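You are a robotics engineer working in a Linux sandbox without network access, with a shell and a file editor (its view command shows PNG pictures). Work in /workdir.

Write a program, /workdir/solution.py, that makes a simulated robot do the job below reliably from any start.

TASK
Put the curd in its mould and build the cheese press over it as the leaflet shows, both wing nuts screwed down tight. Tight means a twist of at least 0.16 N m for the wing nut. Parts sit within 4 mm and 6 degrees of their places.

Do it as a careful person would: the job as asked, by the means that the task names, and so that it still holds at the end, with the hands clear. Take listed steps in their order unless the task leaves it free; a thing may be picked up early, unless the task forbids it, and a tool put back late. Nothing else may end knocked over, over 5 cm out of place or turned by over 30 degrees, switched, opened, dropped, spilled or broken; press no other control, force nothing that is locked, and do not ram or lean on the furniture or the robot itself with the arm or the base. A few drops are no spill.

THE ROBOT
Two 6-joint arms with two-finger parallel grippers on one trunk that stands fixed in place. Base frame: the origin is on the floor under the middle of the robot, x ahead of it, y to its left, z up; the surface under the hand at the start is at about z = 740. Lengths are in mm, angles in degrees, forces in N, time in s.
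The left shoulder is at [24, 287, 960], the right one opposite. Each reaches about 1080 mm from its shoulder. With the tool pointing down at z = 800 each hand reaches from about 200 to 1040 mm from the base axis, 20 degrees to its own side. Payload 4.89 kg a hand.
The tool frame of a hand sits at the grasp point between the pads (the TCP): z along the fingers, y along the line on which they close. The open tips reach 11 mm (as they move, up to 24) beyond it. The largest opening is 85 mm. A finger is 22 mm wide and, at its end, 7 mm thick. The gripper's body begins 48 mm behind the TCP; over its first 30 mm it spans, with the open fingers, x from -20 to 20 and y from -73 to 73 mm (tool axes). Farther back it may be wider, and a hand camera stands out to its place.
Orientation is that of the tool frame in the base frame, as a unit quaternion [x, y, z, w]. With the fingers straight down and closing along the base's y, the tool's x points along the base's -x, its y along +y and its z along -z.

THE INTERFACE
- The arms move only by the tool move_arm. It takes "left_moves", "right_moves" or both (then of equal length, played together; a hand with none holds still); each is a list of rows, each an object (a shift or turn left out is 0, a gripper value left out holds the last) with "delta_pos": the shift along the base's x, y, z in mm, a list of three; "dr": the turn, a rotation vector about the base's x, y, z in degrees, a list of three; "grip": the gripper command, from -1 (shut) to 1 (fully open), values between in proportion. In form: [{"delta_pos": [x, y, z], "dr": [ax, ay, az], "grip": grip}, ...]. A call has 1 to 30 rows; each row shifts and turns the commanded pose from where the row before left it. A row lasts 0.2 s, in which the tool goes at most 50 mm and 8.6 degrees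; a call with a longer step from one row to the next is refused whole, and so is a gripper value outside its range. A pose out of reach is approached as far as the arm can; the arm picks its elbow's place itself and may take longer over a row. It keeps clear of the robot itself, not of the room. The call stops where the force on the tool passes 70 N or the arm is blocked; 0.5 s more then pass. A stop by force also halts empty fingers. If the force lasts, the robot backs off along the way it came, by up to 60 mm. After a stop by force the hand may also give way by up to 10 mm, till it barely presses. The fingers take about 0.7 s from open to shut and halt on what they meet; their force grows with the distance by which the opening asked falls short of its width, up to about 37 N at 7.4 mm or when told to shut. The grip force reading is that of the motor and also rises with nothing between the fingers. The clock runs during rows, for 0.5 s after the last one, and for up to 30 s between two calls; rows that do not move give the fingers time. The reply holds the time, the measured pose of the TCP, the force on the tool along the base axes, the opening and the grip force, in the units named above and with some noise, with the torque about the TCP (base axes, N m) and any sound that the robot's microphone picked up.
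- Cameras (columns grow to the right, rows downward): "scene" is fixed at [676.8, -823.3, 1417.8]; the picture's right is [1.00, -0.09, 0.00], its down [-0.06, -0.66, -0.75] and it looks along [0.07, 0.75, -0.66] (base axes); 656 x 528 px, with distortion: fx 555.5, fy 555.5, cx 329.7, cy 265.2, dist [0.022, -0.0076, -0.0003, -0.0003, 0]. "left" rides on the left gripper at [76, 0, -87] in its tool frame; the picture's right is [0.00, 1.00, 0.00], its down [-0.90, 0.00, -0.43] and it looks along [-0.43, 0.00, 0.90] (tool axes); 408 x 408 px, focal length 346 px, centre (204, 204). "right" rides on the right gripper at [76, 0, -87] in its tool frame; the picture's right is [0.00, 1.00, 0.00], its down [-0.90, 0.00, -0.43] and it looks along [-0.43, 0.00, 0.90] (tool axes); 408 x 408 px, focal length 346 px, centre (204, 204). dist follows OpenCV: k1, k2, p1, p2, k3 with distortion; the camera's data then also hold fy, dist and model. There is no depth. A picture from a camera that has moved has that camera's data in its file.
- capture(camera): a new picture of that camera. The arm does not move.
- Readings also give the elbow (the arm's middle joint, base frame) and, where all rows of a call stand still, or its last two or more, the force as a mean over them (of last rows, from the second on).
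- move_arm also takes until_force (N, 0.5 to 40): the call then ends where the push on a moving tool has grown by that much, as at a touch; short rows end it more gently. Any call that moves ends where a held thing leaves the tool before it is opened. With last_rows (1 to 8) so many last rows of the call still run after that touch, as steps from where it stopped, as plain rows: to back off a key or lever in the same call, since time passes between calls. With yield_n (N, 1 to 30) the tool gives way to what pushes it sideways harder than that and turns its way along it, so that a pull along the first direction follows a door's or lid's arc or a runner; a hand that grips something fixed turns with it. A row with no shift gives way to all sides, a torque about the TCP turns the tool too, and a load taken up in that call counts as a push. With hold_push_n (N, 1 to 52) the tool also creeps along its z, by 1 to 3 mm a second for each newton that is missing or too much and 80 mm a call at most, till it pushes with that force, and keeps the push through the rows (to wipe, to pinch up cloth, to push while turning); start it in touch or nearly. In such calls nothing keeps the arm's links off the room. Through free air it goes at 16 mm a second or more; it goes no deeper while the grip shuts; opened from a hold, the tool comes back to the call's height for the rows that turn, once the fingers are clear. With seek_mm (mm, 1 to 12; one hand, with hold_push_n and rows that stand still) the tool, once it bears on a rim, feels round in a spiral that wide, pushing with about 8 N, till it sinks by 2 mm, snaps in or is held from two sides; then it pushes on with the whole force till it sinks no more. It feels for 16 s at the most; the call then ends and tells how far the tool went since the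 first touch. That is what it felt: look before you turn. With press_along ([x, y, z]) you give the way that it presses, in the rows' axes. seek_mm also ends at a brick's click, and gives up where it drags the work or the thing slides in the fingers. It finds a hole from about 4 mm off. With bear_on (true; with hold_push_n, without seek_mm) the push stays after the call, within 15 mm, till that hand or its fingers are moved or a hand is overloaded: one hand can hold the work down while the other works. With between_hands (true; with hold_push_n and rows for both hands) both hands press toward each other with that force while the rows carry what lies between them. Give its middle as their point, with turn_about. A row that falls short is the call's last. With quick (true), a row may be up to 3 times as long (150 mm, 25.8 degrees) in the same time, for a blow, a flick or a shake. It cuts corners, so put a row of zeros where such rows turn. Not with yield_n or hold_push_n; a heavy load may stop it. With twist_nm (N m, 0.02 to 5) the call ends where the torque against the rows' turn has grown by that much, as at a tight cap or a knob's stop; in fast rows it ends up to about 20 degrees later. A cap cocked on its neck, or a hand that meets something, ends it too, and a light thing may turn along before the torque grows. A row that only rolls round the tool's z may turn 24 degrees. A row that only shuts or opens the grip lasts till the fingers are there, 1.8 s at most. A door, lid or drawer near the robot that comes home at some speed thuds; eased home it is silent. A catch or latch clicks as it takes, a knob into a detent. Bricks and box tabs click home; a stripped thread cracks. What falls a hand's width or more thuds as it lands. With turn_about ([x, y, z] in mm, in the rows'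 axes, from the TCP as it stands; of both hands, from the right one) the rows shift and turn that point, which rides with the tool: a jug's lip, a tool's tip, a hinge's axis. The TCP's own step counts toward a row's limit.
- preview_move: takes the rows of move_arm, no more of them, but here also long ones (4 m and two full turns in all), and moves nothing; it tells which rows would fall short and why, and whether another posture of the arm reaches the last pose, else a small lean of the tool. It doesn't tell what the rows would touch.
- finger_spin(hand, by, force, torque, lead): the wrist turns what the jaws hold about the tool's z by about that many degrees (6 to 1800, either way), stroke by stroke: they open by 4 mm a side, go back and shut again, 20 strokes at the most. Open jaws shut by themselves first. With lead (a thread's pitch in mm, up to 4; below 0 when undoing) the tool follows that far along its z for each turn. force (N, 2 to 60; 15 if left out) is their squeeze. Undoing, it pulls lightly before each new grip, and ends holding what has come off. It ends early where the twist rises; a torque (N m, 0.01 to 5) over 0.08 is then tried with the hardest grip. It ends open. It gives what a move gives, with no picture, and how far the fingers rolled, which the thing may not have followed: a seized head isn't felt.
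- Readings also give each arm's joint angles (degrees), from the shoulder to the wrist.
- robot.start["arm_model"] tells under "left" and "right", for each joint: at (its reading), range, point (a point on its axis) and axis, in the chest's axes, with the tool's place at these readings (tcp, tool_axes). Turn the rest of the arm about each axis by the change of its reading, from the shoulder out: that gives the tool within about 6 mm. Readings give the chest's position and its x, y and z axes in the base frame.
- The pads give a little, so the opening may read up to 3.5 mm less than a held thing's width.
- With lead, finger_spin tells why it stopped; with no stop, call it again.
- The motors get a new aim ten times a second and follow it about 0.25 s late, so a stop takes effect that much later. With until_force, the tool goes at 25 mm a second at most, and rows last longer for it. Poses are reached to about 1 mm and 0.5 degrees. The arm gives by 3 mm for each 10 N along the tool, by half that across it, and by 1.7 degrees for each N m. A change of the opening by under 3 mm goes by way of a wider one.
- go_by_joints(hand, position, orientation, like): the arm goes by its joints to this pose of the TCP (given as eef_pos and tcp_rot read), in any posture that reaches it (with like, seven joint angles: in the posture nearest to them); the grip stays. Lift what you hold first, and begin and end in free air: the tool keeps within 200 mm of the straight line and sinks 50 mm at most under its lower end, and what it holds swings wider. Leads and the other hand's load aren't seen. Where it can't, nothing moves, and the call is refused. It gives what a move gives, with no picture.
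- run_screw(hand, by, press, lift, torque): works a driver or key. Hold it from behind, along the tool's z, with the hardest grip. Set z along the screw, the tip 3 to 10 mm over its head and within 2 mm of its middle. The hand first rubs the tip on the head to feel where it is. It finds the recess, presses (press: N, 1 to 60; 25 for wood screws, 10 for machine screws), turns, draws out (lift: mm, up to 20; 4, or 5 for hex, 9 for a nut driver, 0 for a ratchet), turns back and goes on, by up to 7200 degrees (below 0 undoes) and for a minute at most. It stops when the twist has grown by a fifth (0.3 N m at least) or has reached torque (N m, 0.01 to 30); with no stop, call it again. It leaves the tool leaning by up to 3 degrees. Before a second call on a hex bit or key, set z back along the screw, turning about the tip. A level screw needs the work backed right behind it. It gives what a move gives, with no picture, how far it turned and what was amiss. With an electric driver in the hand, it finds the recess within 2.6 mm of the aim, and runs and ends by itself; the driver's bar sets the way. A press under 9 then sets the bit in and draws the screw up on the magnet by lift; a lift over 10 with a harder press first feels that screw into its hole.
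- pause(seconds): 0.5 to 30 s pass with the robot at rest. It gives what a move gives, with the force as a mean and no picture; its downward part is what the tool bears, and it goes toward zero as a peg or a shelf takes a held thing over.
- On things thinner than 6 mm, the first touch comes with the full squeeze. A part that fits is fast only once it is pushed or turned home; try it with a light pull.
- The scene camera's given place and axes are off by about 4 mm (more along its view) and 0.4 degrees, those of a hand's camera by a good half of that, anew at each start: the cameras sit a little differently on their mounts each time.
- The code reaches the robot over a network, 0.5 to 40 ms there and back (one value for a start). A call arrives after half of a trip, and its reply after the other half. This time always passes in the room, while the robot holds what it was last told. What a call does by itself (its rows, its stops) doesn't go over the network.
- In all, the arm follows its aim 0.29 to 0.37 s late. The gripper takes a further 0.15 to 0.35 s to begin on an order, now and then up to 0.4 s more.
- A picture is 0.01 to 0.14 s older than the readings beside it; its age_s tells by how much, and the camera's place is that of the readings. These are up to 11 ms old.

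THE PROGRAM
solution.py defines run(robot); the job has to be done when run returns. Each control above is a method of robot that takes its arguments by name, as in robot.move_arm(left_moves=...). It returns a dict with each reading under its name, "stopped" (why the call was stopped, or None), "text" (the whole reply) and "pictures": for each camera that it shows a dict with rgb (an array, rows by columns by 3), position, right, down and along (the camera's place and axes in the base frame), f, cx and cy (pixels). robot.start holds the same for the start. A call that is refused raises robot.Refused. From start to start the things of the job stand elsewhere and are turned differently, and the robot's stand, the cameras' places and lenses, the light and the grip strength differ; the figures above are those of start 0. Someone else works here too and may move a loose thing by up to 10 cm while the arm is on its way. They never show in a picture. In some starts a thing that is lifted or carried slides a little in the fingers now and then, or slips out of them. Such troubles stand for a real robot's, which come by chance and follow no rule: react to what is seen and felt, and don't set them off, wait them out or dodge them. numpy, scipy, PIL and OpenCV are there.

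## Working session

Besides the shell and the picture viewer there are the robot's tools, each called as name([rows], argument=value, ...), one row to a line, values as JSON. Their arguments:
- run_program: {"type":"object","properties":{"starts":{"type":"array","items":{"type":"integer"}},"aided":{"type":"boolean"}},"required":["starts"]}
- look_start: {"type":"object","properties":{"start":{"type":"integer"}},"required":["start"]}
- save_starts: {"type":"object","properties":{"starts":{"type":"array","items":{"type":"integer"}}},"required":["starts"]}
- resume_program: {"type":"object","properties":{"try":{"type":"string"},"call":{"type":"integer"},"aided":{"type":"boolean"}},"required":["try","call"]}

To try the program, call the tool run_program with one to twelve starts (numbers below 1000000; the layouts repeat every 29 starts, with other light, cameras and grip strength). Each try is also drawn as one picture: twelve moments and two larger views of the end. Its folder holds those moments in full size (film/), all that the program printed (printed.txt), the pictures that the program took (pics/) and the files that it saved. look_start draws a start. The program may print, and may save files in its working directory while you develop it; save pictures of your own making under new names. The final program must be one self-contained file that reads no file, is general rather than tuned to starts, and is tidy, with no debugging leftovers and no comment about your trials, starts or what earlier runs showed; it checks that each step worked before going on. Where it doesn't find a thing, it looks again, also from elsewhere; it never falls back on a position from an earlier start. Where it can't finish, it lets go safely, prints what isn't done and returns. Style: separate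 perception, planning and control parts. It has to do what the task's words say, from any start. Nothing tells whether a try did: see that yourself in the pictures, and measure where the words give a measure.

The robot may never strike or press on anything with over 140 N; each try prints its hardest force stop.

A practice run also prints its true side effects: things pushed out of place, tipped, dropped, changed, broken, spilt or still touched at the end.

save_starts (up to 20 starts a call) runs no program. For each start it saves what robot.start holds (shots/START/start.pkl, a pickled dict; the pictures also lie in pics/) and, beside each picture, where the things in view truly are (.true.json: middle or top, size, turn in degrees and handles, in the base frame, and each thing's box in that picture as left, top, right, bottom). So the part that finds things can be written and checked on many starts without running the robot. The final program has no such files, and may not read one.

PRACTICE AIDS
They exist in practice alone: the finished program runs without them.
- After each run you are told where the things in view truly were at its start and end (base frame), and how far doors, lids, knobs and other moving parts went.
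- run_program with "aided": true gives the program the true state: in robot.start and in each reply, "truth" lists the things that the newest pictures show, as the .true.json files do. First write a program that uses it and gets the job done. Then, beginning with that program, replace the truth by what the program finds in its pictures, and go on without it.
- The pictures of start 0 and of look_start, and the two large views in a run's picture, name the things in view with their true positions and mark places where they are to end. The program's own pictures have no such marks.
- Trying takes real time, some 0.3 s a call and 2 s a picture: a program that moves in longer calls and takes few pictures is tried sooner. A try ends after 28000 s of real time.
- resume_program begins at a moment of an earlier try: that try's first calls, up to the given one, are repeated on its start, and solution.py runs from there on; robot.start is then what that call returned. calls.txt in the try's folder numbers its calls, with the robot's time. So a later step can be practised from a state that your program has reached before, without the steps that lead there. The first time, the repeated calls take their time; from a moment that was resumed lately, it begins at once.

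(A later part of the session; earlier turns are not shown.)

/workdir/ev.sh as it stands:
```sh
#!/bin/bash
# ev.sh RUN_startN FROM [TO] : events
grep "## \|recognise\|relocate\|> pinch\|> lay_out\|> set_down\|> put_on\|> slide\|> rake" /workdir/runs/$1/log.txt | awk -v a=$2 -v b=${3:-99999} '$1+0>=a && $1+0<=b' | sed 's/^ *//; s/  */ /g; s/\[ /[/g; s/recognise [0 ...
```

```bash
cd /workdir && cat src/f_job.py | head -330
```

```text
SURVEY = [(545, 150), (790, 150), (790, 430), (545, 430)]  # the right arm mirrors these
SURVEY_HEIGHT = 1070.0
SNUG, TIGHT = 0.12, 0.25  # N m: where a nut begins to bear, and half as much again as is asked
BEYOND_DOUBT = 0.58  # the grade at which a search ends
TRIES = 24


class Job:
    """Finds the parts and builds the press, mending what goes wrong on the way."""

    def __init__(self, robot):
        self.arms = {arm.link: arm for arm in (Arm(robot, "left"), Arm(robot, "right"))}
        self.seats = leaflet()
        self.bench = None
        self.missing = []
        self.tight = []
        self.setbacks = 0

    def do(self):
        self.survey()
        self.persist(self.bring_base_within_reach)
        for seat in self.seats:
            self.persist(self.build_up_to, seat)
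            print(f"The {seat.kind.name} is in its place.")
        self.persist(self.tighten)

    def persist(self, step, *arguments):
        """Repeats a step till it tells that it is done, setting things right after each mishap."""
        self.setbacks = 0
        for _ in range(TRIES):
            try:
                self.recover()
                if step(*arguments):
                    return
            except Mishap as mishap:
                print(f"{mishap}.")
                self.setbacks += 1
        raise Stuck("a step has failed too often")

    def recover(self):
        """Empties the hands and finds whatever is no longer where it was."""
        self.empty_hands()
        while self.missing:
            thing = self.missing[0]
            if thing in self.bench.things:
                self.bench.things.remove(thing)
            self.update(thing, self.find_again(thing))
            self.bench.things.append(self.missing.pop(0))
            self.bench.suspected = []

    def empty_hands(self):
        for arm in self.arms.values():
            if arm.load:
                arm.pause()
                self.miss(arm.load, *self.unfastened)
                arm.grasp.width = min(arm.grasp.width, arm.opening)
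                if arm.opening < 1.5 or arm.feel(shifted(arm.tool, 25 * UP), STRONG):
                    self.let_go(arm, arm.grasp.opening)
                    continue
                as_held = replace(arm.grasp, start=arm.load.pose)
                goal = plan_rest(self.bench, arm.load, as_held, arm.link)
                self.set_down(arm, arm.grasp.start if goal is None else goal)

    def miss(self, *things):
        self.missing += [thing for thing in things if thing not in self.missing]

    def lose(self, thing, why):
        """Notes that a thing has to be looked for, and gives the mishap to raise."""
        self.miss(thing)
        return Mishap(f"The {thing.kind.name} {why}")

    @property
    def base(self):
        return self.bench.all_of(BASE)[0]

    @property
    def mould(self):
        return self.bench.all_of(MOULD)[0]

    @property
    def built(self):
        return [seat.part for seat in self.seats if seat.part]

    @property
    def next_seat(self):
        return next(seat for seat in self.seats if not seat.part)

    @property
    def unfastened(self):
        """What a knock could still shift: the pan, then the mould till a bar is on."""
        return [] if any(part.kind is BAR for part in self.built) else self.built[:2][-1:]

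    @property
    def loose(self):
        return [thing for thing in self.bench.things
                if thing.kind in GRIPS and thing.kind is not BASE and thing not in self.built]

    @property
    def sure(self):
        """The grade from which a sighting is believed; less is asked after each setback."""
        return max(0.35, 0.5 - 0.03 * self.setbacks)

    # Getting about

    def travel(self, arm, goal, opening=None):
        for other in self.arms.values():
            if other is not arm:
                self.park(other)
        self.go(arm, goal, opening)

    def go(self, arm, goal, opening):
        floor = TABLE + (45 if arm.load else 100) + 10 * min(self.setbacks, 4)
        if self.bench and self.bench.all_of(BASE):
            route = plan_route(self.bench, arm.link, arm.tool, goal,
                               max(arm.opening, opening or 0), floor, arm.load)
        else:
            route = plan_high_route(arm.link, arm.tool, goal)
        arm.follow(route, opening)

    def park(self, arm):
        spot_aside = pose(down(0), (450, 480 * arm.link.side, SURVEY_HEIGHT))
        if np.abs(arm.tool - spot_aside).max() > 20:
            self.go(arm, spot_aside, None)

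    # Finding things

    def views_from(self, arm, tools):
        views = []
        for tool in tools:
            self.travel(arm, arm.link.drawn_in(tool), WIDE_OPEN)
            views.append(arm.look())
        return views

    def sweep(self, number):
        """Pictures of the whole table; each further sweep takes them from other places."""
        turn, dx, dy = [(0, 0, 20), (70, -50, 70), (-70, 40, -70)][number]
        views = []
        for link, arm in self.arms.items():
            views += self.views_from(arm, [
                pose(down(turn), (x + dx, link.side * y + dy, SURVEY_HEIGHT)) for x, y in SURVEY])
        return views

    def survey(self):
        """Makes the map of the bench, and fits the cameras' mounts to the things on it."""
        wanted = {kind: 1 for kind in (BASE, BOARD, SAUCER, PAN, MOULD, CURD, FOLLOWER, PUSHER)}
        wanted.update({BAR: 2, WASHER: 2})
        views = self.sweep(0)
        for arm in self.arms.values():
            own = [view for view in views if view.camera is arm.camera]
            arm.camera.learn_colour(own)
            find_pads(own[0])
        bench = self.bench = Bench(views)
        bench.enter_standing(wanted, views)
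        for number in (1, 2):
            if any(len(bench.all_of(kind)) < wanted[kind] for kind in wanted if kind is not WASHER):
                views += self.sweep(number)
                bench.enter_standing(wanted, views)
        if not bench.all_of(BASE):
            raise Stuck("the base is nowhere to be seen")
        bench.enter_fixtures(views)
        near = []
        for link, arm in self.arms.items():
            near += self.views_from(arm, plan_calibration(link, self.base))
        cameras = [arm.camera for arm in self.arms.values()]
        fit([thing for thing in bench.things if thing.kind is not PEG], views + near, RESTING,
            bench.things, spans=(5, 4, 3, 3, 2, 2), cameras=cameras)
        for kind in dict.fromkeys(seat.kind for seat in self.seats):
            while len(bench.all_of(kind)) < sum(seat.kind is kind for seat in self.seats):
                bench.things.append(self.search(kind, views=views))

    def inspect(self, guess, known=()):
        """The thing near a guess, other than the known ones, as seen from several sides."""
        plans = {link: plan_views(self.bench, link, guess) for link in self.arms}
        link = min(plans, key=lambda way: apart(way.shoulder, guess.middle) - 300 * len(plans[way]))
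        if not plans[link]:
            return Thing(guess.kind, guess.pose)
        views = self.views_from(self.arms[link], plans[link])
        return recognise(guess, [view.without(known) for view in views], self.bench.things)

    def look_around(self, point, facing=0):
        link = min(self.arms, key=lambda link: apart(link.shoulder, point))
        return self.views_from(self.arms[link], plan_lookouts(self.bench, link, point, facing))

    def lookouts(self, near, views):
        """Sets of pictures to search in: those at hand, then by turns around a point or the base
        and of the whole table."""
        yield views
        bases = [base.middle for base in self.bench.all_of(BASE)]
        for number, points in enumerate([[] if near is None else [near], bases, []]):
            for point, facing in product(points, (0, 180)):
                yield self.look_around(point, facing)
            yield self.sweep(number)

    def search(self, kind, near=None, views=None):
        """A thing of this kind that the map doesn't hold yet."""
        finds, false_leads = [], []
        for pictures in filter(None, self.lookouts(near, views)):
            guesses = [guess for guess in self.bench.fresh_guesses(kind, pictures, near)
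                       if all(apart(guess.middle, lead.middle) > 15 for lead in false_leads)]
            for guess in guesses[:3]:
                thing = self.inspect(guess, self.bench.all_of(kind))
                if thing.quality < 0.25 or not self.bench.admits(thing):
                    false_leads.append(guess)
                elif thing.quality > BEYOND_DOUBT:
                    return thing
                else:
                    finds.append(thing)
        if not finds or best_of(finds).quality < self.sure - 0.05:
            raise Stuck(f"a {kind.name} is nowhere to be seen")
        return best_of(finds)

    def find_again(self, thing):
        """Looks where the thing is likeliest to be, then all around."""
        if thing in self.built:
            seen = self.inspect(thing)
            if seen.quality > 0.25 or thing is not self.built[-1]:
                return seen if seen.quality > self.sure - 0.1 else thing
        elif thing.kind is BASE:
            seen = relocate(thing, self.built, self.look_around(thing.middle), self.bench.things)
            if seen.quality > self.sure - 0.1:
                return seen
        elif thing.kind is self.next_seat.kind:
            in_seat = Thing(thing.kind, self.target(self.next_seat))
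            if apart(thing.middle, in_seat.middle) < 20 + thing.kind.solid.radius / 2:
                seen = self.inspect(in_seat)
                if seen.quality > self.sure and self.is_seated(seen, self.next_seat):
                    return seen
                if seen.quality > BEYOND_DOUBT and self.bench.admits(seen):
                    return seen
            self.bench.suspected = [in_seat]
        return self.search(thing.kind, thing.middle)

    def update(self, thing, seen):
        """Takes over a thing's new pose; what is built on the base goes along with it."""
        if thing.kind is BASE:
            ends = [seen.pose, seen.pose @ pose(spin(UP, 180))]
            seen.pose = max(ends, key=lambda end: end[:3, 0] @ thing.pose[:3, 0])
            for part in self.built:
                part.pose = seen.pose @ inverse(thing.pose) @ part.pose
        thing.pose, thing.quality = seen.pose, seen.quality

    def confirm(self, thing, view):
        """Whether the view shows the thing about where it should be. Its pose is corrected
        as far as the difference is more than a view of this grade could err by."""
        seen = refit(thing, [view], self.bench.things)
        moved = apart(seen.corners, thing.corners).max()
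        if seen.quality < (self.sure - 0.25 if moved < 3.5 else self.sure):
            return False
        share = np.clip((moved - 4 * (1 - seen.quality)) / 1.5, 0, 1)
        self.update(thing, replace(seen, pose=towards(thing.pose, seen.pose, share)))
        return True

    # Handling things

    def reach_round(self, arm, tool):
        """Brings the open fingers in from where they stand ready; tells whether they got there."""
        arm.settle(backed(tool, APPROACH), 0.9)
        touched = arm.feel(backed(tool, 2), 5)
        return not touched or np.linalg.norm(arm.tool[:3, 3] - tool[:3, 3]) < 4

    def pinch(self, thing, grasp):
        """Closes a hand on the thing, looking twice on the way in that it is still there."""
        arm, alike = self.arms[grasp.link], inverse(thing.pose) @ grasp.start

        def tool():
            return thing.pose @ alike @ grasp.hold

        self.bench.failed_grasps.append(tool())
        self.travel(arm, backed(tool(), APPROACH), grasp.opening)
        if not self.confirm(thing, arm.look()):
            raise self.lose(thing, "is no longer where it was")
        if not (self.reach_round(arm, tool()) and self.confirm(thing, arm.look())):
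            arm.back_off()
            raise self.lose(thing, "is not between the fingers")
        arm.settle(backed(tool(), -0.7), 0.7)
        miss = place(inverse(arm.tool), tool()[:3, 3])
        arm.close_on(grasp.width)
        if not arm.is_pinching(grasp.width):
            self.let_go(arm, grasp.opening)
            raise self.lose(thing, "did not sit right in the fingers")
        self.bench.failed_grasps.pop()
        grasp.hold = grasp.hold @ pose(position=-miss * [1, 0, 1] * (thing.kind is not PAN))
        return arm

    def pick_up(self, thing, grasp):
        arm = self.pinch(thing, grasp)
        arm.load, arm.grasp = thing, grasp
        if arm.feel(plan_lift(self.bench, thing, grasp, arm.tool), STRONG):
            raise Mishap(f"The {thing.kind.name} does not come away")
        return arm

    def let_go(self, arm, opening):
        arm.open_to(opening)
        arm.back_off()

    def check_hold(self, arm, view):
        """Whether the view shows how the load sits in the fingers, which corrects the grasp."""
        seen = refit_held(arm.load, view, self.bench.things)
        if seen.quality > self.sure - 0.1:
            arm.load.pose, arm.grasp.hold = seen.pose, inverse(seen.pose) @ arm.tool
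        return arm.load.pose is seen.pose

    def sink(self, arm, level, force):
        """Takes the load straight to a level, and tells whether it has touched before that."""
        return arm.feel(shifted(arm.tool, UP * (TABLE + level - arm.load.pose[2, 3])), force)

    def set_down(self, arm, goal):
        """Puts the load on the table, where it then has to be looked at afresh."""
        thing, grasp = arm.load, arm.grasp
        self.travel(arm, shifted(goal @ grasp.hold, 30 * UP))
        self.check_hold(arm, arm.look())
        arm.settle(shifted(goal @ grasp.hold, 25 * UP), 1.5)
        arm.feel(shifted(arm.tool, -30 * UP), LIGHT)
        self.miss(thing)
        self.let_go(arm, grasp.opening)
        seen = self.inspect_again(thing)
        if seen.quality > BEYOND_DOUBT:
            self.update(thing, seen)
            self.missing.remove(thing)

    def slide(self, thing, point):
        """Draws a thing along till it is over a point; tells whether a hand could get at it."""
        plan = plan_plain_grasp(self.bench, dict.fromkeys(self.arms, 0), thing)
        if plan is None:
            return False
        arm = self.pinch(thing, plan[1])
        shift = (point - thing.middle) * FLAT
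        goal = shifted(arm.tool, shift)
```

```bash
cd /workdir && cat src/f_job.py | tail -n +331
```

```text
        self.miss(thing)
        try:
            if not arm.feel(goal, 25):
                arm.settle(goal, 0.7)
        finally:
            self.let_go(arm, plan[1].opening)
        thing.pose = shifted(thing.pose, shift)
        return True

    def rake(self, thing):
        """Gets a thing out of a tight spot with shut fingers; tells whether they found room."""
        plan = (plan_rake(self.bench, self.arms, thing, 4)
                or plan_rake(self.bench, self.arms, thing, np.inf))
        if plan is None:
            return False
        link, tool, shift = plan
        arm = self.arms[link]
        self.bench.failed_grasps.append(tool)
        self.travel(arm, backed(tool, APPROACH), 0)
        self.miss(thing, *self.unfastened)
        if self.reach_round(arm, tool):
            arm.settle(tool, 0.7)
            if lowest(tool, 0) > thing.corners[:, 2].max():
                arm.wipe(shift)
            elif arm.feel(shifted(tool, shift), FIRM):
                arm.feel(tool, STRONG)
        thing.pose = shifted(thing.pose, (arm.tool - tool)[:3, 3] * FLAT)
        arm.back_off()
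        return True

    def inspect_again(self, thing):
        self.bench.things.remove(thing)
        try:
            return self.inspect(Thing(thing.kind, levelled(thing.pose, thing.middle)))
        finally:
            self.bench.things.append(thing)

    def lay_out(self, thing, avoided=()):
        """Moves a part to open table, handy for the arm that builds it in; tells if it could."""
        seat = next(seat for seat in self.seats if seat.kind is thing.kind and not seat.part)
        nearness = {link: apart(link.shoulder, self.base.middle) for link in self.arms}
        able = self.able(seat) or nearness
        plan = plan_laying_out(self.bench, self.arms, thing, min(able, key=able.get), avoided)
        if plan:
            self.set_down(self.pick_up(thing, plan[0]), plan[1])
        return bool(plan)

    # Building

    def bring_base_within_reach(self):
        """Draws the base nearer by one of its rods, if a hand can't get over the other."""
        base = self.base
        plan = plan_drag(self.bench, self.arms, base, self.loose)
        if plan is None:
            raise Stuck("the base is out of reach")
        shift, in_the_way = plan
        if not shift.any():
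            return True
        if in_the_way:
            if not any(self.lay_out(thing, sweep_of(base, shift)) for thing in in_the_way):
                raise self.lose(in_the_way[0], "is in the way of the base")
            return False
        if not self.slide(base, base.middle + shift):
            raise Stuck("the base is out of reach")
        return False

    def build_up_to(self, seat):
        """Does what the stack needs next, and tells whether this seat is filled by then."""
        if not seat.part:
            self.straighten()
            self.fill(self.next_seat)
        return bool(seat.part)

    def straighten(self):
        """Takes back a pan or an empty mould that is off its place; a full mould is slid back."""
        for part in self.unfastened:
            seat, off = self.seats[self.built.index(part)], apart(part.middle, self.base.middle)
            if part is self.built[-1]:
                seat.part = part if self.is_seated(part, seat) else None
            elif off > 2 + 0.3 * self.setbacks and self.slide(part, self.base.middle):
                raise Mishap(f"The mould was {off:.1f} mm off the middle")

    def target(self, seat):
        """The part's pose in its seat, between the middles of the base and what centres it."""
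        centre = next((part for part in self.built if part.kind is seat.centred_on), self.base)
        x, y, _ = place((centre.pose + self.base.pose) / 2, (seat.x, 0, 0))
        return pose(self.base.pose[:3, :3], (x, y, TABLE + seat.level))

    def able(self, seat):
        ignored = self.built + self.bench.all_of(seat.kind)
        return builders(self.bench, self.arms, seat, self.target(seat), ignored)

    def fetch(self, seat):
        """Picks up a part as it is built in and gives the arm, or moves one to allow for that."""
        able, loose = self.able(seat), self.loose
        if not able:
            raise Stuck(f"no hand can reach the place of the {seat.kind.name}")
        parts = [part for part in loose if part.kind is seat.kind]
        plans = {part: plan_plain_grasp(self.bench, able, part) for part in parts}
        parts.sort(key=lambda part: (plans[part] or [100])[0] + 20 * len(burdens(part, loose)))
        part = max(parts, key=lies_on_press)
        movers = burdens(part, loose)
        if not plans[part]:
            near = [other for other in loose if other not in parts and other.gap(part, 40) < 40]
            movers += [part] + [other for other in parts if other is not part and not plans[other]]
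            movers += near
        if any(self.lay_out(mover) for mover in movers):
            return None
        if plans[part]:
            return self.pick_up(part, plans[part][1])
        if not self.rake(part):
            raise self.lose(part, "lies where no hand can take it")
        return None

    def fill(self, seat):
        """Brings a part to its seat, unless one has to be moved out of the way first."""
        for part in self.loose:
            if part.kind is seat.kind is not NUT and self.is_seated(part, seat):
                seat.part = part  # it has dropped into its place
                return
        arm = self.fetch(seat)
        if arm is None:
            return
        part = arm.load
        if not any(self.put_on(arm, seat) for _ in range(4)):
            raise Mishap(f"The {seat.kind.name} would not go into its place")
        if seat.kind is NUT:
            seat.part = part
            self.screw(arm, seat, 6, 15)
        else:
            self.let_go(arm, arm.grasp.width + 10)
            self.check_seated(arm, part, seat)
            seat.part = part

    def put_on(self, arm, seat):
        """One go at bringing the load from above into its seat; tells whether it is there."""
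        part, grasp = arm.load, arm.grasp
        ignored = self.built + [part]
        seating = seatings(self.bench, arm.link, seat, self.target(seat), grasp.hold, ignored)
        if seating is None:
            raise Mishap(f"The {seat.kind.name} sits badly in the fingers")

        def tool_at(level):
            goal = self.target(seat) @ pose(spin(UP, seating[1]))
            return shifted(goal @ grasp.hold, UP * (level - seat.level))

        self.travel(arm, tool_at(seat.entry + 24))
        view = arm.look()
        if not self.check_hold(arm, view):
            raise Mishap(f"The {seat.kind.name} has shifted in the fingers")
        if not self.confirm(self.base, view):
            raise self.lose(self.base, "is no longer where it was")
        if seat.centred_on is MOULD:
            self.confirm(self.mould, view)
        if not arm.feel(tool_at(seat.entry + 3), LIGHT):
            arm.settle(tool_at(seat.entry + 3), 0.35 if seat.on_rod else 0.6)
            if self.start_nut(arm, seat) if seat.kind is NUT else self.lower(arm, seat, tool_at):
                return True
        if self.sink(arm, seat.entry + 15, STRONG):
            raise Mishap(f"The {seat.kind.name} is jammed")
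        return False

    def lower(self, arm, seat, tool_at):
        """Lets the load down past its entry, and tells whether it has got as far as it should."""
        level = max(seat.level, seat.tips_above - lowest(arm.grasp.hold, arm.grasp.width))
        if seat.on_rod:
            if self.sink(arm, seat.entry - 9, LIGHT):
                arm.seek()
        elif not self.sink(arm, level + 4, LIGHT):
            arm.settle(tool_at(level + 4), 0.5)
        rests = level == seat.level and not seat.x
        self.sink(arm, level - 3 * rests + 0.5, FIRM if seat.on_rod else LIGHT)
        if arm.load.pose[2, 3] - TABLE > level + 2.5:
            self.check_hold(arm, arm.look())
        return arm.load.pose[2, 3] - TABLE < level + 2.5

    def is_seated(self, part, seat):
        off = part.pose[:3, 3] - self.target(seat)[:3, 3]
        level = part.tilt < (1.5 if part.kind is PAN else 5)
        return level and apart(off, (0, 0)) < 3 and -6 < off[2] < 3 + 4 * bool(seat.x)

    def check_seated(self, arm, part, seat):
        """Makes sure by eye that the part sits in its place."""
        view = arm.look()
        self.confirm(self.base, view)
        if part.kind is CURD:
            self.confirm(self.mould, view)
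        part.pose = pose(levelled(part.pose, part.middle)[:3, :3], self.target(seat)[:3, 3])
        if part.kind is CURD and shows_top(part, view):
            return
        seen = refit(part, [view], self.bench.things)
        self.update(part, seen)
        if seen.quality > (0.7 if part.kind is PAN else 0.4) and self.is_seated(part, seat):
            return
        seen = self.inspect_again(part)
        if seen.quality < 0.3:
            raise self.lose(part, "is not to be seen in its place")
        self.update(part, seen)
        if not self.is_seated(part, seat):
            raise Mishap(f"The {part.kind.name} is off its place")

    def start_nut(self, arm, seat):
        """Turns the nut on the rod's tip, and tells by a light pull if the thread has caught."""
        self.sink(arm, seat.entry - 5, LIGHT)
        for _ in range(3):
            arm.roll(90, 16, hold_push_n=4)
        on_rod = arm.tool
        arm.play(rows_between(on_rod, shifted(on_rod, 2 * UP), 4))  # ends the push
        arm.feel(shifted(arm.tool, 5 * UP), LIGHT)
        if arm.tool[2, 3] > on_rod[2, 3] + 2.5:
            return False
        arm.play(rows_between(arm.tool, on_rod, 4))
        arm.load.pose = levelled(arm.load.pose, arm.load.pose[:3, 3])
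        arm.load = None
        return True

    def screw(self, arm, seat, strokes, step):
        """Cranks a nut round by its wings, half a turn a stroke, till it is tight at the latest."""
        nut, link = seat.part, arm.link
        try:
            for _ in range(strokes):
                start = plan_stroke(link, nut)
                arm.open_to(WINGS_CLEAR)
                arm.roll(link.turn_left(arm.tool) - link.turn_left(start), 23)
                arm.settle(start, 0.7)
                arm.open_to(CRANK_OPENING)
                snug = arm.roll(link.turn_left(arm.tool), step, twist_nm=SNUG)
                tight = snug and self.bear_on(arm)
                turn = max(0, link.turn_left(start) - link.turn_left(arm.tool) - CRANK_LAG)
                sink = min(PITCH * turn / 360, nut.pose[2, 3] - TABLE - seat.level)
                nut.pose = nut.pose @ pose(spin(UP, -turn), -sink * UP)
                if turn > 20:
                    self.tight.clear()
                if tight:
                    self.tight.append(seat)
                    return
        finally:
            self.let_go(arm, WINGS_CLEAR)

    def bear_on(self, arm):
        """Turns the nut on by small steps, and tells whether it comes to hold the full twist."""
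        for _ in range(16):
            twist = arm.mean_twist() if arm.twist > TIGHT else arm.twist
            if twist > TIGHT:
                print(f"A wing nut holds against {twist:.2f} N m.")
                return True
            arm.roll(min(1.5, arm.link.turn_left(arm.tool)), 2)
        if arm.mean_twist() > SNUG and arm.link.turn_left(arm.tool) > 3:
            raise Mishap("The press gives way to the twist")
        return False

    def tighten(self):
        """Turns the two nuts in turn, so that the bars stay level, till neither gives any more."""
        nuts = [seat for seat in self.seats if seat.kind is NUT]
        for seat in nuts * 5:
            if seat not in self.tight:
                self.screw(self.reach_nut(seat), seat, 4, 4)
        return len(self.tight) == len(nuts)

    def reach_nut(self, seat):
        """Brings open fingers round a nut that is on its rod, and gives their arm."""
        nut = seat.part
        link = plan_cranking_arm(self.bench, self.arms, nut, self.built)
        if link is None:
            raise Stuck("no hand can reach a wing nut")
        arm = self.arms[link]
        self.travel(arm, backed(plan_stroke(link, nut), APPROACH), WINGS_CLEAR)
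        if not self.confirm(self.base, arm.look()):
            raise self.lose(self.base, "is no longer where it was")
        nut.pose = shifted(nut.pose, (self.target(seat) - nut.pose)[:3, 3] * FLAT)
        if not self.reach_round(arm, pose(arm.tool[:3, :3], place(nut.pose, CRANK_HOLD[:3, 3]))):
            arm.back_off()
            raise Mishap("The fingers have met the wing nut")
        return arm

    def finish(self):
        """Takes the hands clear, and tells what is left undone."""
        for step in [self.empty_hands] + [partial(self.park, arm) for arm in self.arms.values()]:
            try:
                step()
            except (Mishap, Stuck) as trouble:
                print(f"While clearing the hands: {trouble}.")
        undone = [f"fitting a {seat.kind.name}" for seat in self.seats if not seat.part]
        undone += ["tightening a wing nut"] * (2 - len(self.tight))
        print("Not done: " + ", ".join(undone) + "." if undone else "The press is built and tight.")


def run(robot):
    job = Job(robot)
    try:
        job.do()
    except (Mishap, Stuck, robot.Refused) as reason:
        print(f"The job has to stop: {reason}.")
    job.finish()
```

```bash
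cd /workdir && ./ev.sh 028_start238 0 330 | cut -c1-170 | head -70; python3 tmp/sum.py 028 | cut -c1-250; python3 tmp/q2.py 028 | cut -c1-250
```

```text
114.3 c56 rec spring q0.82 [675.9 32.1 754. ] z740.0 tilt0.0 yaw112.0 | err[-0.1 0.1 -0. ] foot740.0 tilt0 yaw85.0
140.2 c66 rec spring q0.85 [645.9 -242. 754. ] z740.0 tilt0.0 yaw-174.1 | err[-0.1 0. -0. ] foot740.0 tilt0 yaw-14.0
168.2 c77 rec wing nut q0.82 [879.8 -342.3 767. ] z756.0 tilt0.0 yaw82.9 | err[-0.2 -0.3 0. ] foot756.0 tilt0 yaw83.0
196.5 c87 rec wing nut q0.82 [945.2 -364.7 751. ] z740.0 tilt0.0 yaw144.4 | err[0.2 0.3 0. ] foot740.0 tilt0 yaw144.0
196.5 c87 > slide base 
196.5 c87 > pinch base w8/27 lean0
234.2 c109 relocate 2.6s base q0.81 [794.7 -62.5 852.5] z740.0 tilt0.0 yaw49.4 | err[-0.3 -0.5 2.5] foot740.0 tilt0 yaw-131.0
234.2 c109 > slide base 
234.2 c109 > pinch base w8/27 lean0
283.0 c136 relocate 2.6s base q0.82 [773.6 -57.4 852.5] z740.0 tilt0.0 yaw34.4 | err[-0.4 -0.4 2.5] foot740.0 tilt0 yaw-146.0
283.0 c136 > lay_out curd 
283.0 c136 > pinch curd w57/76 lean0
315.3 c149 > set_down 
start233 2090s SiSiSiSi | pan p | moul p | curd p | foll p | push p | bar p | spri p | spri Di | spri <584 DROP spring near [ 53.  -48.6] from 160> <587 spring has slipped from the fingers> Si | spri Di | spri p | bar Di | bar p <817 DROP bar at row 
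start234 2060s SiSiSiSii | pan p | moul p | curd p <296 DROP curd at row 16/27> <303 curd has slipped from the fingers> Sii | curd Di | curd p | foll p | push p | nut Di | bar p | spri <674 DROP spring near [ 69.9 -59.5] from 150> <677 spring has sli
start235 1910s SiSiSiSi | pan p | moul p | curd p <299 DROP curd at row 16/19> <306 curd has slipped from the fingers> ii | | foll p | push p | nut Di | bar p | spri <561 DROP spring near [-64.6  41.8] from 160> <564 spring has slipped from the finge
start236 1671s SiSiSiSi | pan p | moul <248 mould is no longer where it was> Si | moul p | curd p | foll p | push p | bar p <446 bar has slipped from the fingers> Sii | bar p | spri p | spri <626 DROP spring near [-53.3  61.6] from 150> <629 spring h
start237 2006s SiSiSiSi | pan p | moul p | curd p | foll p | push p | bar p <423 bar has slipped from the fingers> Sii | bar p | spri <557 DROP spring near [ 91.  -47.9] from 150> <560 spring has slipped from the fingers> Si | spri Di | spri pk | spr
start238 1755s SiSiSiSi base base curd Di base | pan p | moul p | curd p | foll p | push p | bar p | spri p | spri p | nut Di | bar p | wash p | wash p | nut <915 DROP wing nut near [-88.1 -57.8] from 150> <918 wing nut has slipped from the fingers> 
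028_start233   2   1 |   0  -1 |   0  -1 |  -1   0 |   0  -1 |   0   0 |   0   0 |  -1  -1 |  -2   0
028_start234   1   0 |  -2   0 |  -2   0 |  -1   0 |  -1   0 |  -1   0 |  -1  -1 |  -3   0 |  -2  -1
028_start235   0   1 |   0   0 |  -1   0 |   0  -1 |  -1   0 |  -1   1 |  -1   0 |   0   1 |  -1   1
028_start236   1   1 |   0   0 |   0   0 |   0   1 |   0   0 |  -1   0 |   0   0 |   0   1 |   0   1
028_start237   1  -1 |   0   1 |   0   1 |   0   1 |   0   1 |   1   1 |   1   1 |   0   1 |   1   0
028_start238  -1  -1 |  -1   0 |  -1   0 |  -1   0 |  -1   0 |  -1  -1 |  -1   0 |   0   0 |  -1  -1
              pan     | mould   | m.after | curd    | m.foll  | foll    | push    | m.end   | p.end
mean [ 0.7  0.2 -0.5  0.  -0.7  0.  -0.5  0.2 -0.5  0.  -0.5  0.2 -0.3  0.  -0.7  0.3 -0.8  0. ]
std  [0.9 0.9 0.8 0.6 0.7 0.6 0.5 0.7 0.5 0.6 0.8 0.7 0.7 0.6 1.1 0.7 1.1 0.8]
```

```bash
cd /workdir && cat src/c_see.py
```

```text
# ------------------------------------------------------------------------------------------------
# Perception
# ------------------------------------------------------------------------------------------------

# Each colour is a stretch in the plane of log(red / green) and log(blue / green), both taken
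# relative to the table top, which cancels the light and the camera's colour cast.
COLOURS = {
    "table": ((0.0, 0.02), (-0.02, -0.12)),
    "grey": ((0.18, 0.2), (0.24, -0.05)),
    "cream": ((0.26, -0.16), (0.29, -0.36)),
    "pale wood": ((0.43, -0.2), (0.54, -0.35)),
    "dark wood": ((0.44, 0.0), (0.68, -0.36)),
    "brass": ((0.38, -0.46), (0.62, -1.15)),
    "red": ((0.95, 0.1), (2.2, 0.05)),
    "blue": ((-0.1, 0.5), (-0.5, 0.7)),
}

# How far a pose may stray in a fit: along its own axes and about them.
RESTING = np.array([20, 20, 0.01, 0.01, 0.01, 10])
UPRIGHT = np.array([5, 5, 3, 0.01, 0.01, 10])
SLIDING = np.array([0.01, 0.01, 6, 0.01, 0.01, 0.01])
SHIFTING = np.array([0.6, 0.03, 0.6, 0.3, 8, 0.3])
LOOSE = np.array([5.0, 5, 5, 10, 10, 10])
MOUNTED = np.array([2.0, 2, 2, 0.3, 0.3, 0.3])


def lookup(image, uv):
    """The image's values at pixel positions of any shape."""
    flat = uv.reshape(-1, 2).astype(np.float32)
    rows = np.resize(flat, (-(-len(flat) // 1024), 1024, 2))
    values = cv2.remap(image, rows, None, cv2.INTER_LINEAR, borderMode=cv2.BORDER_REPLICATE)
    channels = image.shape[2:]
    return values.reshape(-1, *channels)[:len(flat)].reshape(*uv.shape[:-1], *channels)


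def blank(mask, uv):
    """Zeroes the mask within the hull of the pixels and a margin around it."""
    outline = cv2.convexHull(uv.round().astype(np.int32))
    cv2.fillConvexPoly(mask, outline, 0)
    cv2.polylines(mask, [outline], True, 0, 13)


class Camera:
    """What is learnt about a hand camera: its true mount and how it sees the table's colour."""

    def __init__(self):
        self.mount = MOUNT
        self.table_colour = None

    def learn_colour(self, views):
        """Takes the table's colour to be the commonest one over the work place."""
        ground = block(range(520, 950, 4), range(-500, 500, 4), (TABLE,))
        pixels = np.concatenate([view.colours_at(ground) for view in views])
        hues = np.log((pixels[:, [0, 2]] + 4) / (pixels[:, 1:2] + 4))
        counts, edges = np.histogramdd(hues, bins=100, range=[(-1, 1)] * 2)
        peak = np.unravel_index(ndimage.gaussian_filter(counts, 2.5).argmax(), counts.shape)
        pixels = pixels[np.linalg.norm(hues - edges[0][list(peak)] - 0.01, axis=1) < 0.1]
        unshaded = pixels[:, 1] >= np.percentile(pixels[:, 1], 25)
        self.table_colour = np.median(pixels[unshaded], axis=0)


class View:
    """One picture of a hand camera, with the tool's pose and opening when it was taken."""

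    def __init__(self, picture, camera, tool, opening):
        self.rgb, self.camera, self.tool = picture["rgb"].astype(np.float32), camera, tool
        self.focal, self.centre = picture["f"], np.array([picture["cx"], picture["cy"]]) - 0.5
        self.clear = np.zeros(self.rgb.shape[:2], np.float32)
        self.clear[2:-2, 2:-2] = 1
        for piece in finger_pieces(opening):
            blank(self.clear, self.project(place(tool, piece)))
        red, green, blue = np.moveaxis(cv2.GaussianBlur(self.rgb, (0, 0), 0.7), -1, 0)
        grey = (red + green + blue) / 3
        self.texture = np.dstack([grey, 1.5 * (red - green), 1.5 * (blue - green)])
        self._shares = None

    @property
    def eye(self):
        return self.tool @ self.camera.mount

    def project(self, points):
        local = place(inverse(self.eye), points)
        return local[..., :2] / np.maximum(local[..., 2:], 5) * self.focal + self.centre

    def shows(self, point, radius):
        """Whether some of a ball lies within the picture."""
        local = place(inverse(self.eye), point)
        return np.abs(local[:2]).max() < local[2] * self.centre[0] / self.focal + 1.2 * radius

    def without(self, things):
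        """The same view with the places of these things left out."""
        rest = copy(self)
        rest.clear = self.clear.copy()
        for thing in things:
            if self.shows(thing.middle, thing.kind.solid.radius):
                for piece in thing.kind.solid.pieces:
                    blank(rest.clear, self.project(place(thing.pose, piece)))
        return rest

    def colours_at(self, points):
        """The colours of those of the points that are in the picture."""
        uv = self.project(points)
        return lookup(self.rgb, uv)[lookup(self.clear, uv) > 0.9]

    def share(self, colour):
        """For each pixel, how surely it has this colour (0 to 1)."""
        if self._shares is None:
            smooth = cv2.GaussianBlur(self.rgb, (0, 0), 0.8)
            logs = np.log((smooth + 4) / (self.camera.table_colour + 4))
            chroma = logs[..., [0, 2]] - logs[..., 1:2]
            spread = 0.06 + 1.5 / (smooth.mean(axis=2) + 4)
            misses = []
            for a, b in np.array(list(COLOURS.values()), np.float32):
                along = np.clip((chroma - a) @ (b - a) / ((b - a) @ (b - a)), 0, 1)
                misses.append(np.sum((chroma - a - along[..., None] * (b - a)) ** 2, axis=2))
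            odds = np.exp((np.min(misses, axis=0) - misses) / (2 * spread ** 2))
            self._shares = dict(zip(COLOURS, (odds / odds.sum(axis=0)).astype(np.float32)))
        return self._shares[colour]

    def across(self, points, tangents, outward):
        """Pixels of edge points, the edges' outward normals there, and pixels per mm along them."""
        uv = self.project(points)
        along = self.project(points + tangents) - uv
        normals = unit(along)[:, ::-1] * [1, -1]
        side = np.sum(normals * (self.project(points + outward) - uv), axis=1, keepdims=True)
        return uv, np.where(side < 0, -normals, normals), np.linalg.norm(along, axis=1)

    def edges_near(self, uv, normals, span):
        """The offset and the strength of the likeliest edge across each point, within span."""
        steps = np.arange(-round(2 * span) - 2, round(2 * span) + 3) / 2
        lines = uv[:, None] + steps[:, None] * normals[:, None]
        aside = normals[:, None, ::-1] * [1, -1]
        profile = sum(lookup(self.texture, lines + k * aside) for k in (-1, 0, 1)) / 3
        change = np.linalg.norm(profile[:, 2:] - profile[:, :-2], axis=2)
        change /= profile[..., 0].mean(axis=1, keepdims=True) + 25
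        before, here, after = change[:, :-2], change[:, 1:-1], change[:, 2:]
        peaks = np.where((here >= before) & (here > after), here, 0)
        best = np.argmax(np.sqrt(peaks) * np.exp(-0.7 * (steps[2:-2] / span) ** 2), axis=1)
        a, b, c = (values[np.arange(len(uv)), best] for values in (before, here, after))
        fraction = np.clip((a - c) / np.minimum(2 * (a - 2 * b + c), -1e-6), -0.5, 0.5)
        return steps[2:-2][best] + 0.5 * fraction, peaks[np.arange(len(uv)), best]


def visible_edges(thing, view, others=()):
    """Indices of the thing's edge samples that the view shows, and which are on the outline."""
    solid, eye = thing.kind.solid, view.eye[:3, 3]
    outline, crease = solid.edges_seen(place(inverse(thing.pose), eye))
    shown = np.flatnonzero(outline | crease)
    if thing.kind is PADS:
        return shown[np.abs(solid.tangents[shown, 0]) < 0.5], None
    shown = shown[lookup(view.clear, view.project(place(thing.pose, solid.points[shown]))) > 0.9]
    ray = unit(thing.middle - eye)
    for other in [thing] + [other for other in others if other is not thing]:
        miss = np.linalg.norm(np.cross(other.middle - eye, ray))
        if len(shown) and miss < 1.3 * (solid.radius + other.kind.solid.radius):
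            points = place(inverse(other.pose) @ thing.pose, solid.points[shown])
            shown = shown[~other.kind.solid.hides(points, place(inverse(other.pose), eye))]
    return shown, outline[shown]


def zoom(thing, view):
    """By how much to widen tolerances in pixels for a thing that is seen from close by."""
    distance = np.linalg.norm(thing.middle - view.eye[:3, 3])
    return 1.0 if thing.kind is PADS else max(1.0, 0.6 * view.focal / distance)


def measure(thing, view, shown, span):
    """World points, pixels, normals, weights, offsets and strengths of the edges in a view."""
    solid, attitude = thing.kind.solid, thing.pose[:3, :3]
    points = place(thing.pose, solid.points[shown])
    uv, normals, scale = view.across(points, solid.tangents[shown] @ attitude.T,
                                     solid.outward[shown] @ attitude.T)
    weights = np.minimum(solid.lengths[shown] * scale / 4, 1.5)
    return (points, uv, normals, weights) + view.edges_near(uv, normals, span)


def painted(solid):
    """Which edge samples have the kind's colour: all but those of the base's steel rods."""
    return solid.points[:, 2] < 80


def nudged(T, twist):
    """The pose T after a small shift and turn (radians), both in its own frame."""
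    return T @ pose(Rotation.from_rotvec(twist[3:]).as_matrix(), twist[:3])


def fit(things, views, slack, others=(), spans=(7, 5, 4, 3, 2, 2), cameras=(), frame=None):
    """Moves the things till their edges lie on the pictures' edges, and grades the result.

    slack is how far each may stray along (mm) and about (degrees) its own axes, or those of the
    given frame. The mounts of the cameras that are named are corrected along with the poses.
    """
    axes = {thing: pose(position=thing.kind.solid.middle) if frame is None
            else inverse(thing.pose) @ frame for thing in things}
    prior = np.ravel([[*slack[:5], 0.01 if thing.kind.round and frame is None else slack[5]]
                      for thing in things] + [MOUNTED] * len(cameras))
    prior = prior * np.resize([1, 1, 1] + [np.pi / 180] * 3, len(prior))
    strayed = np.zeros(len(prior))
    sights = [(thing, view) for thing, view in product(things, views)
              if view.shows(thing.middle, thing.kind.solid.radius)]
    sights += [(Thing(PADS, view.tool), view) for view in views if view.camera in cameras]
    for span in spans:
        lhs, rhs = np.diag(prior ** -2.0), -strayed * prior ** -2.0
        for thing, view in sights:
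            shown, _ = visible_edges(thing, view, others)
            if len(shown) < 6:
                continue
            wide = span * zoom(thing, view)
            points, uv, normals, weights, offsets, strengths = measure(thing, view, shown, wide)
            local = place(inverse(view.eye), points)
            inward = np.sum(normals * (view.centre - uv), axis=1)
            pull = np.column_stack([normals * view.focal, inward]) / local[:, 2:]
            rows = np.zeros((len(shown), len(prior)))
            if thing in things:
                own = pull @ view.eye[:3, :3].T @ (thing.pose @ axes[thing])[:3, :3]
                levers = place(inverse(axes[thing]), thing.kind.solid.points[shown])
                i = 6 * things.index(thing)
                rows[:, i:i + 6] = np.hstack([own, np.cross(levers, own)])
            if view.camera in cameras:
                j = 6 * (len(things) + cameras.index(view.camera))
                rows[:, j:j + 6] = -np.hstack([pull, np.cross(local, pull)])
            weights = weights * np.minimum(strengths / 0.12, 1) / (1 + (2.5 * offsets / wide) ** 2)
            weights *= (span / wide) ** 2
            lhs += rows.T @ (rows * weights[:, None])
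            rhs += rows.T @ (offsets * weights)
        step = np.linalg.solve(lhs, rhs)
        strayed += step
        for thing, twist in zip(things, step.reshape(-1, 6)):
            thing.pose = nudged(thing.pose @ axes[thing], twist) @ inverse(axes[thing])
        for camera, twist in zip(cameras, step.reshape(-1, 6)[len(things):]):
            camera.mount = nudged(camera.mount, twist)
    for thing in things:
        thing.quality = grade(thing, views, others)


def grade(thing, views, others=()):
    """How well the pictures bear out the thing at its pose (0 to 1), by edges and by colour."""
    edges, colours = np.array([0.0, 3.0]), np.array([0.0, 1.0])
    for view in views:
        shown, outline = visible_edges(thing, view, others)
        if len(shown) >= 6:
            wide = 2 * zoom(thing, view)
            _, uv, normals, weights, offsets, strengths = measure(thing, view, shown, wide)
            found = np.minimum(strengths / 0.1, 1) * np.exp(-(offsets / (0.75 * wide)) ** 2)
            inside = lookup(view.share(thing.kind.colour), uv - 1.25 * wide * normals)
            outline = outline & painted(thing.kind.solid)[shown]
            edges += found @ weights, weights.sum()
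            colours += inside @ (weights * outline), weights @ outline
    return edges[0] / edges[1] * min(1.0, colours[0] / colours[1] / 0.6)


def find_pads(view):
    """Shifts the camera's mount till the open pads are drawn on their picture."""
    pads = Thing(PADS, view.tool)
    shown, _ = visible_edges(pads, view)
    points, _, normals, *_ = measure(pads, view, shown, 2)
    shifts = block(*[np.arange(-8, 8.1, 0.8)] * 3)
    uv = view.project(points - shifts[:, None])
    grey = np.log(view.texture[..., 0] + 20)
    contrast = np.abs(lookup(grey, uv + 1.5 * normals) - lookup(grey, uv - 1.5 * normals))
    ends = np.abs(PADS.solid.tangents[shown, 1]) > 0.5
    best = shifts[np.argmax(np.minimum(contrast, 0.4) @ (1 + 2 * ends))]
    view.camera.mount = inverse(view.tool) @ shifted(view.eye, best)
```

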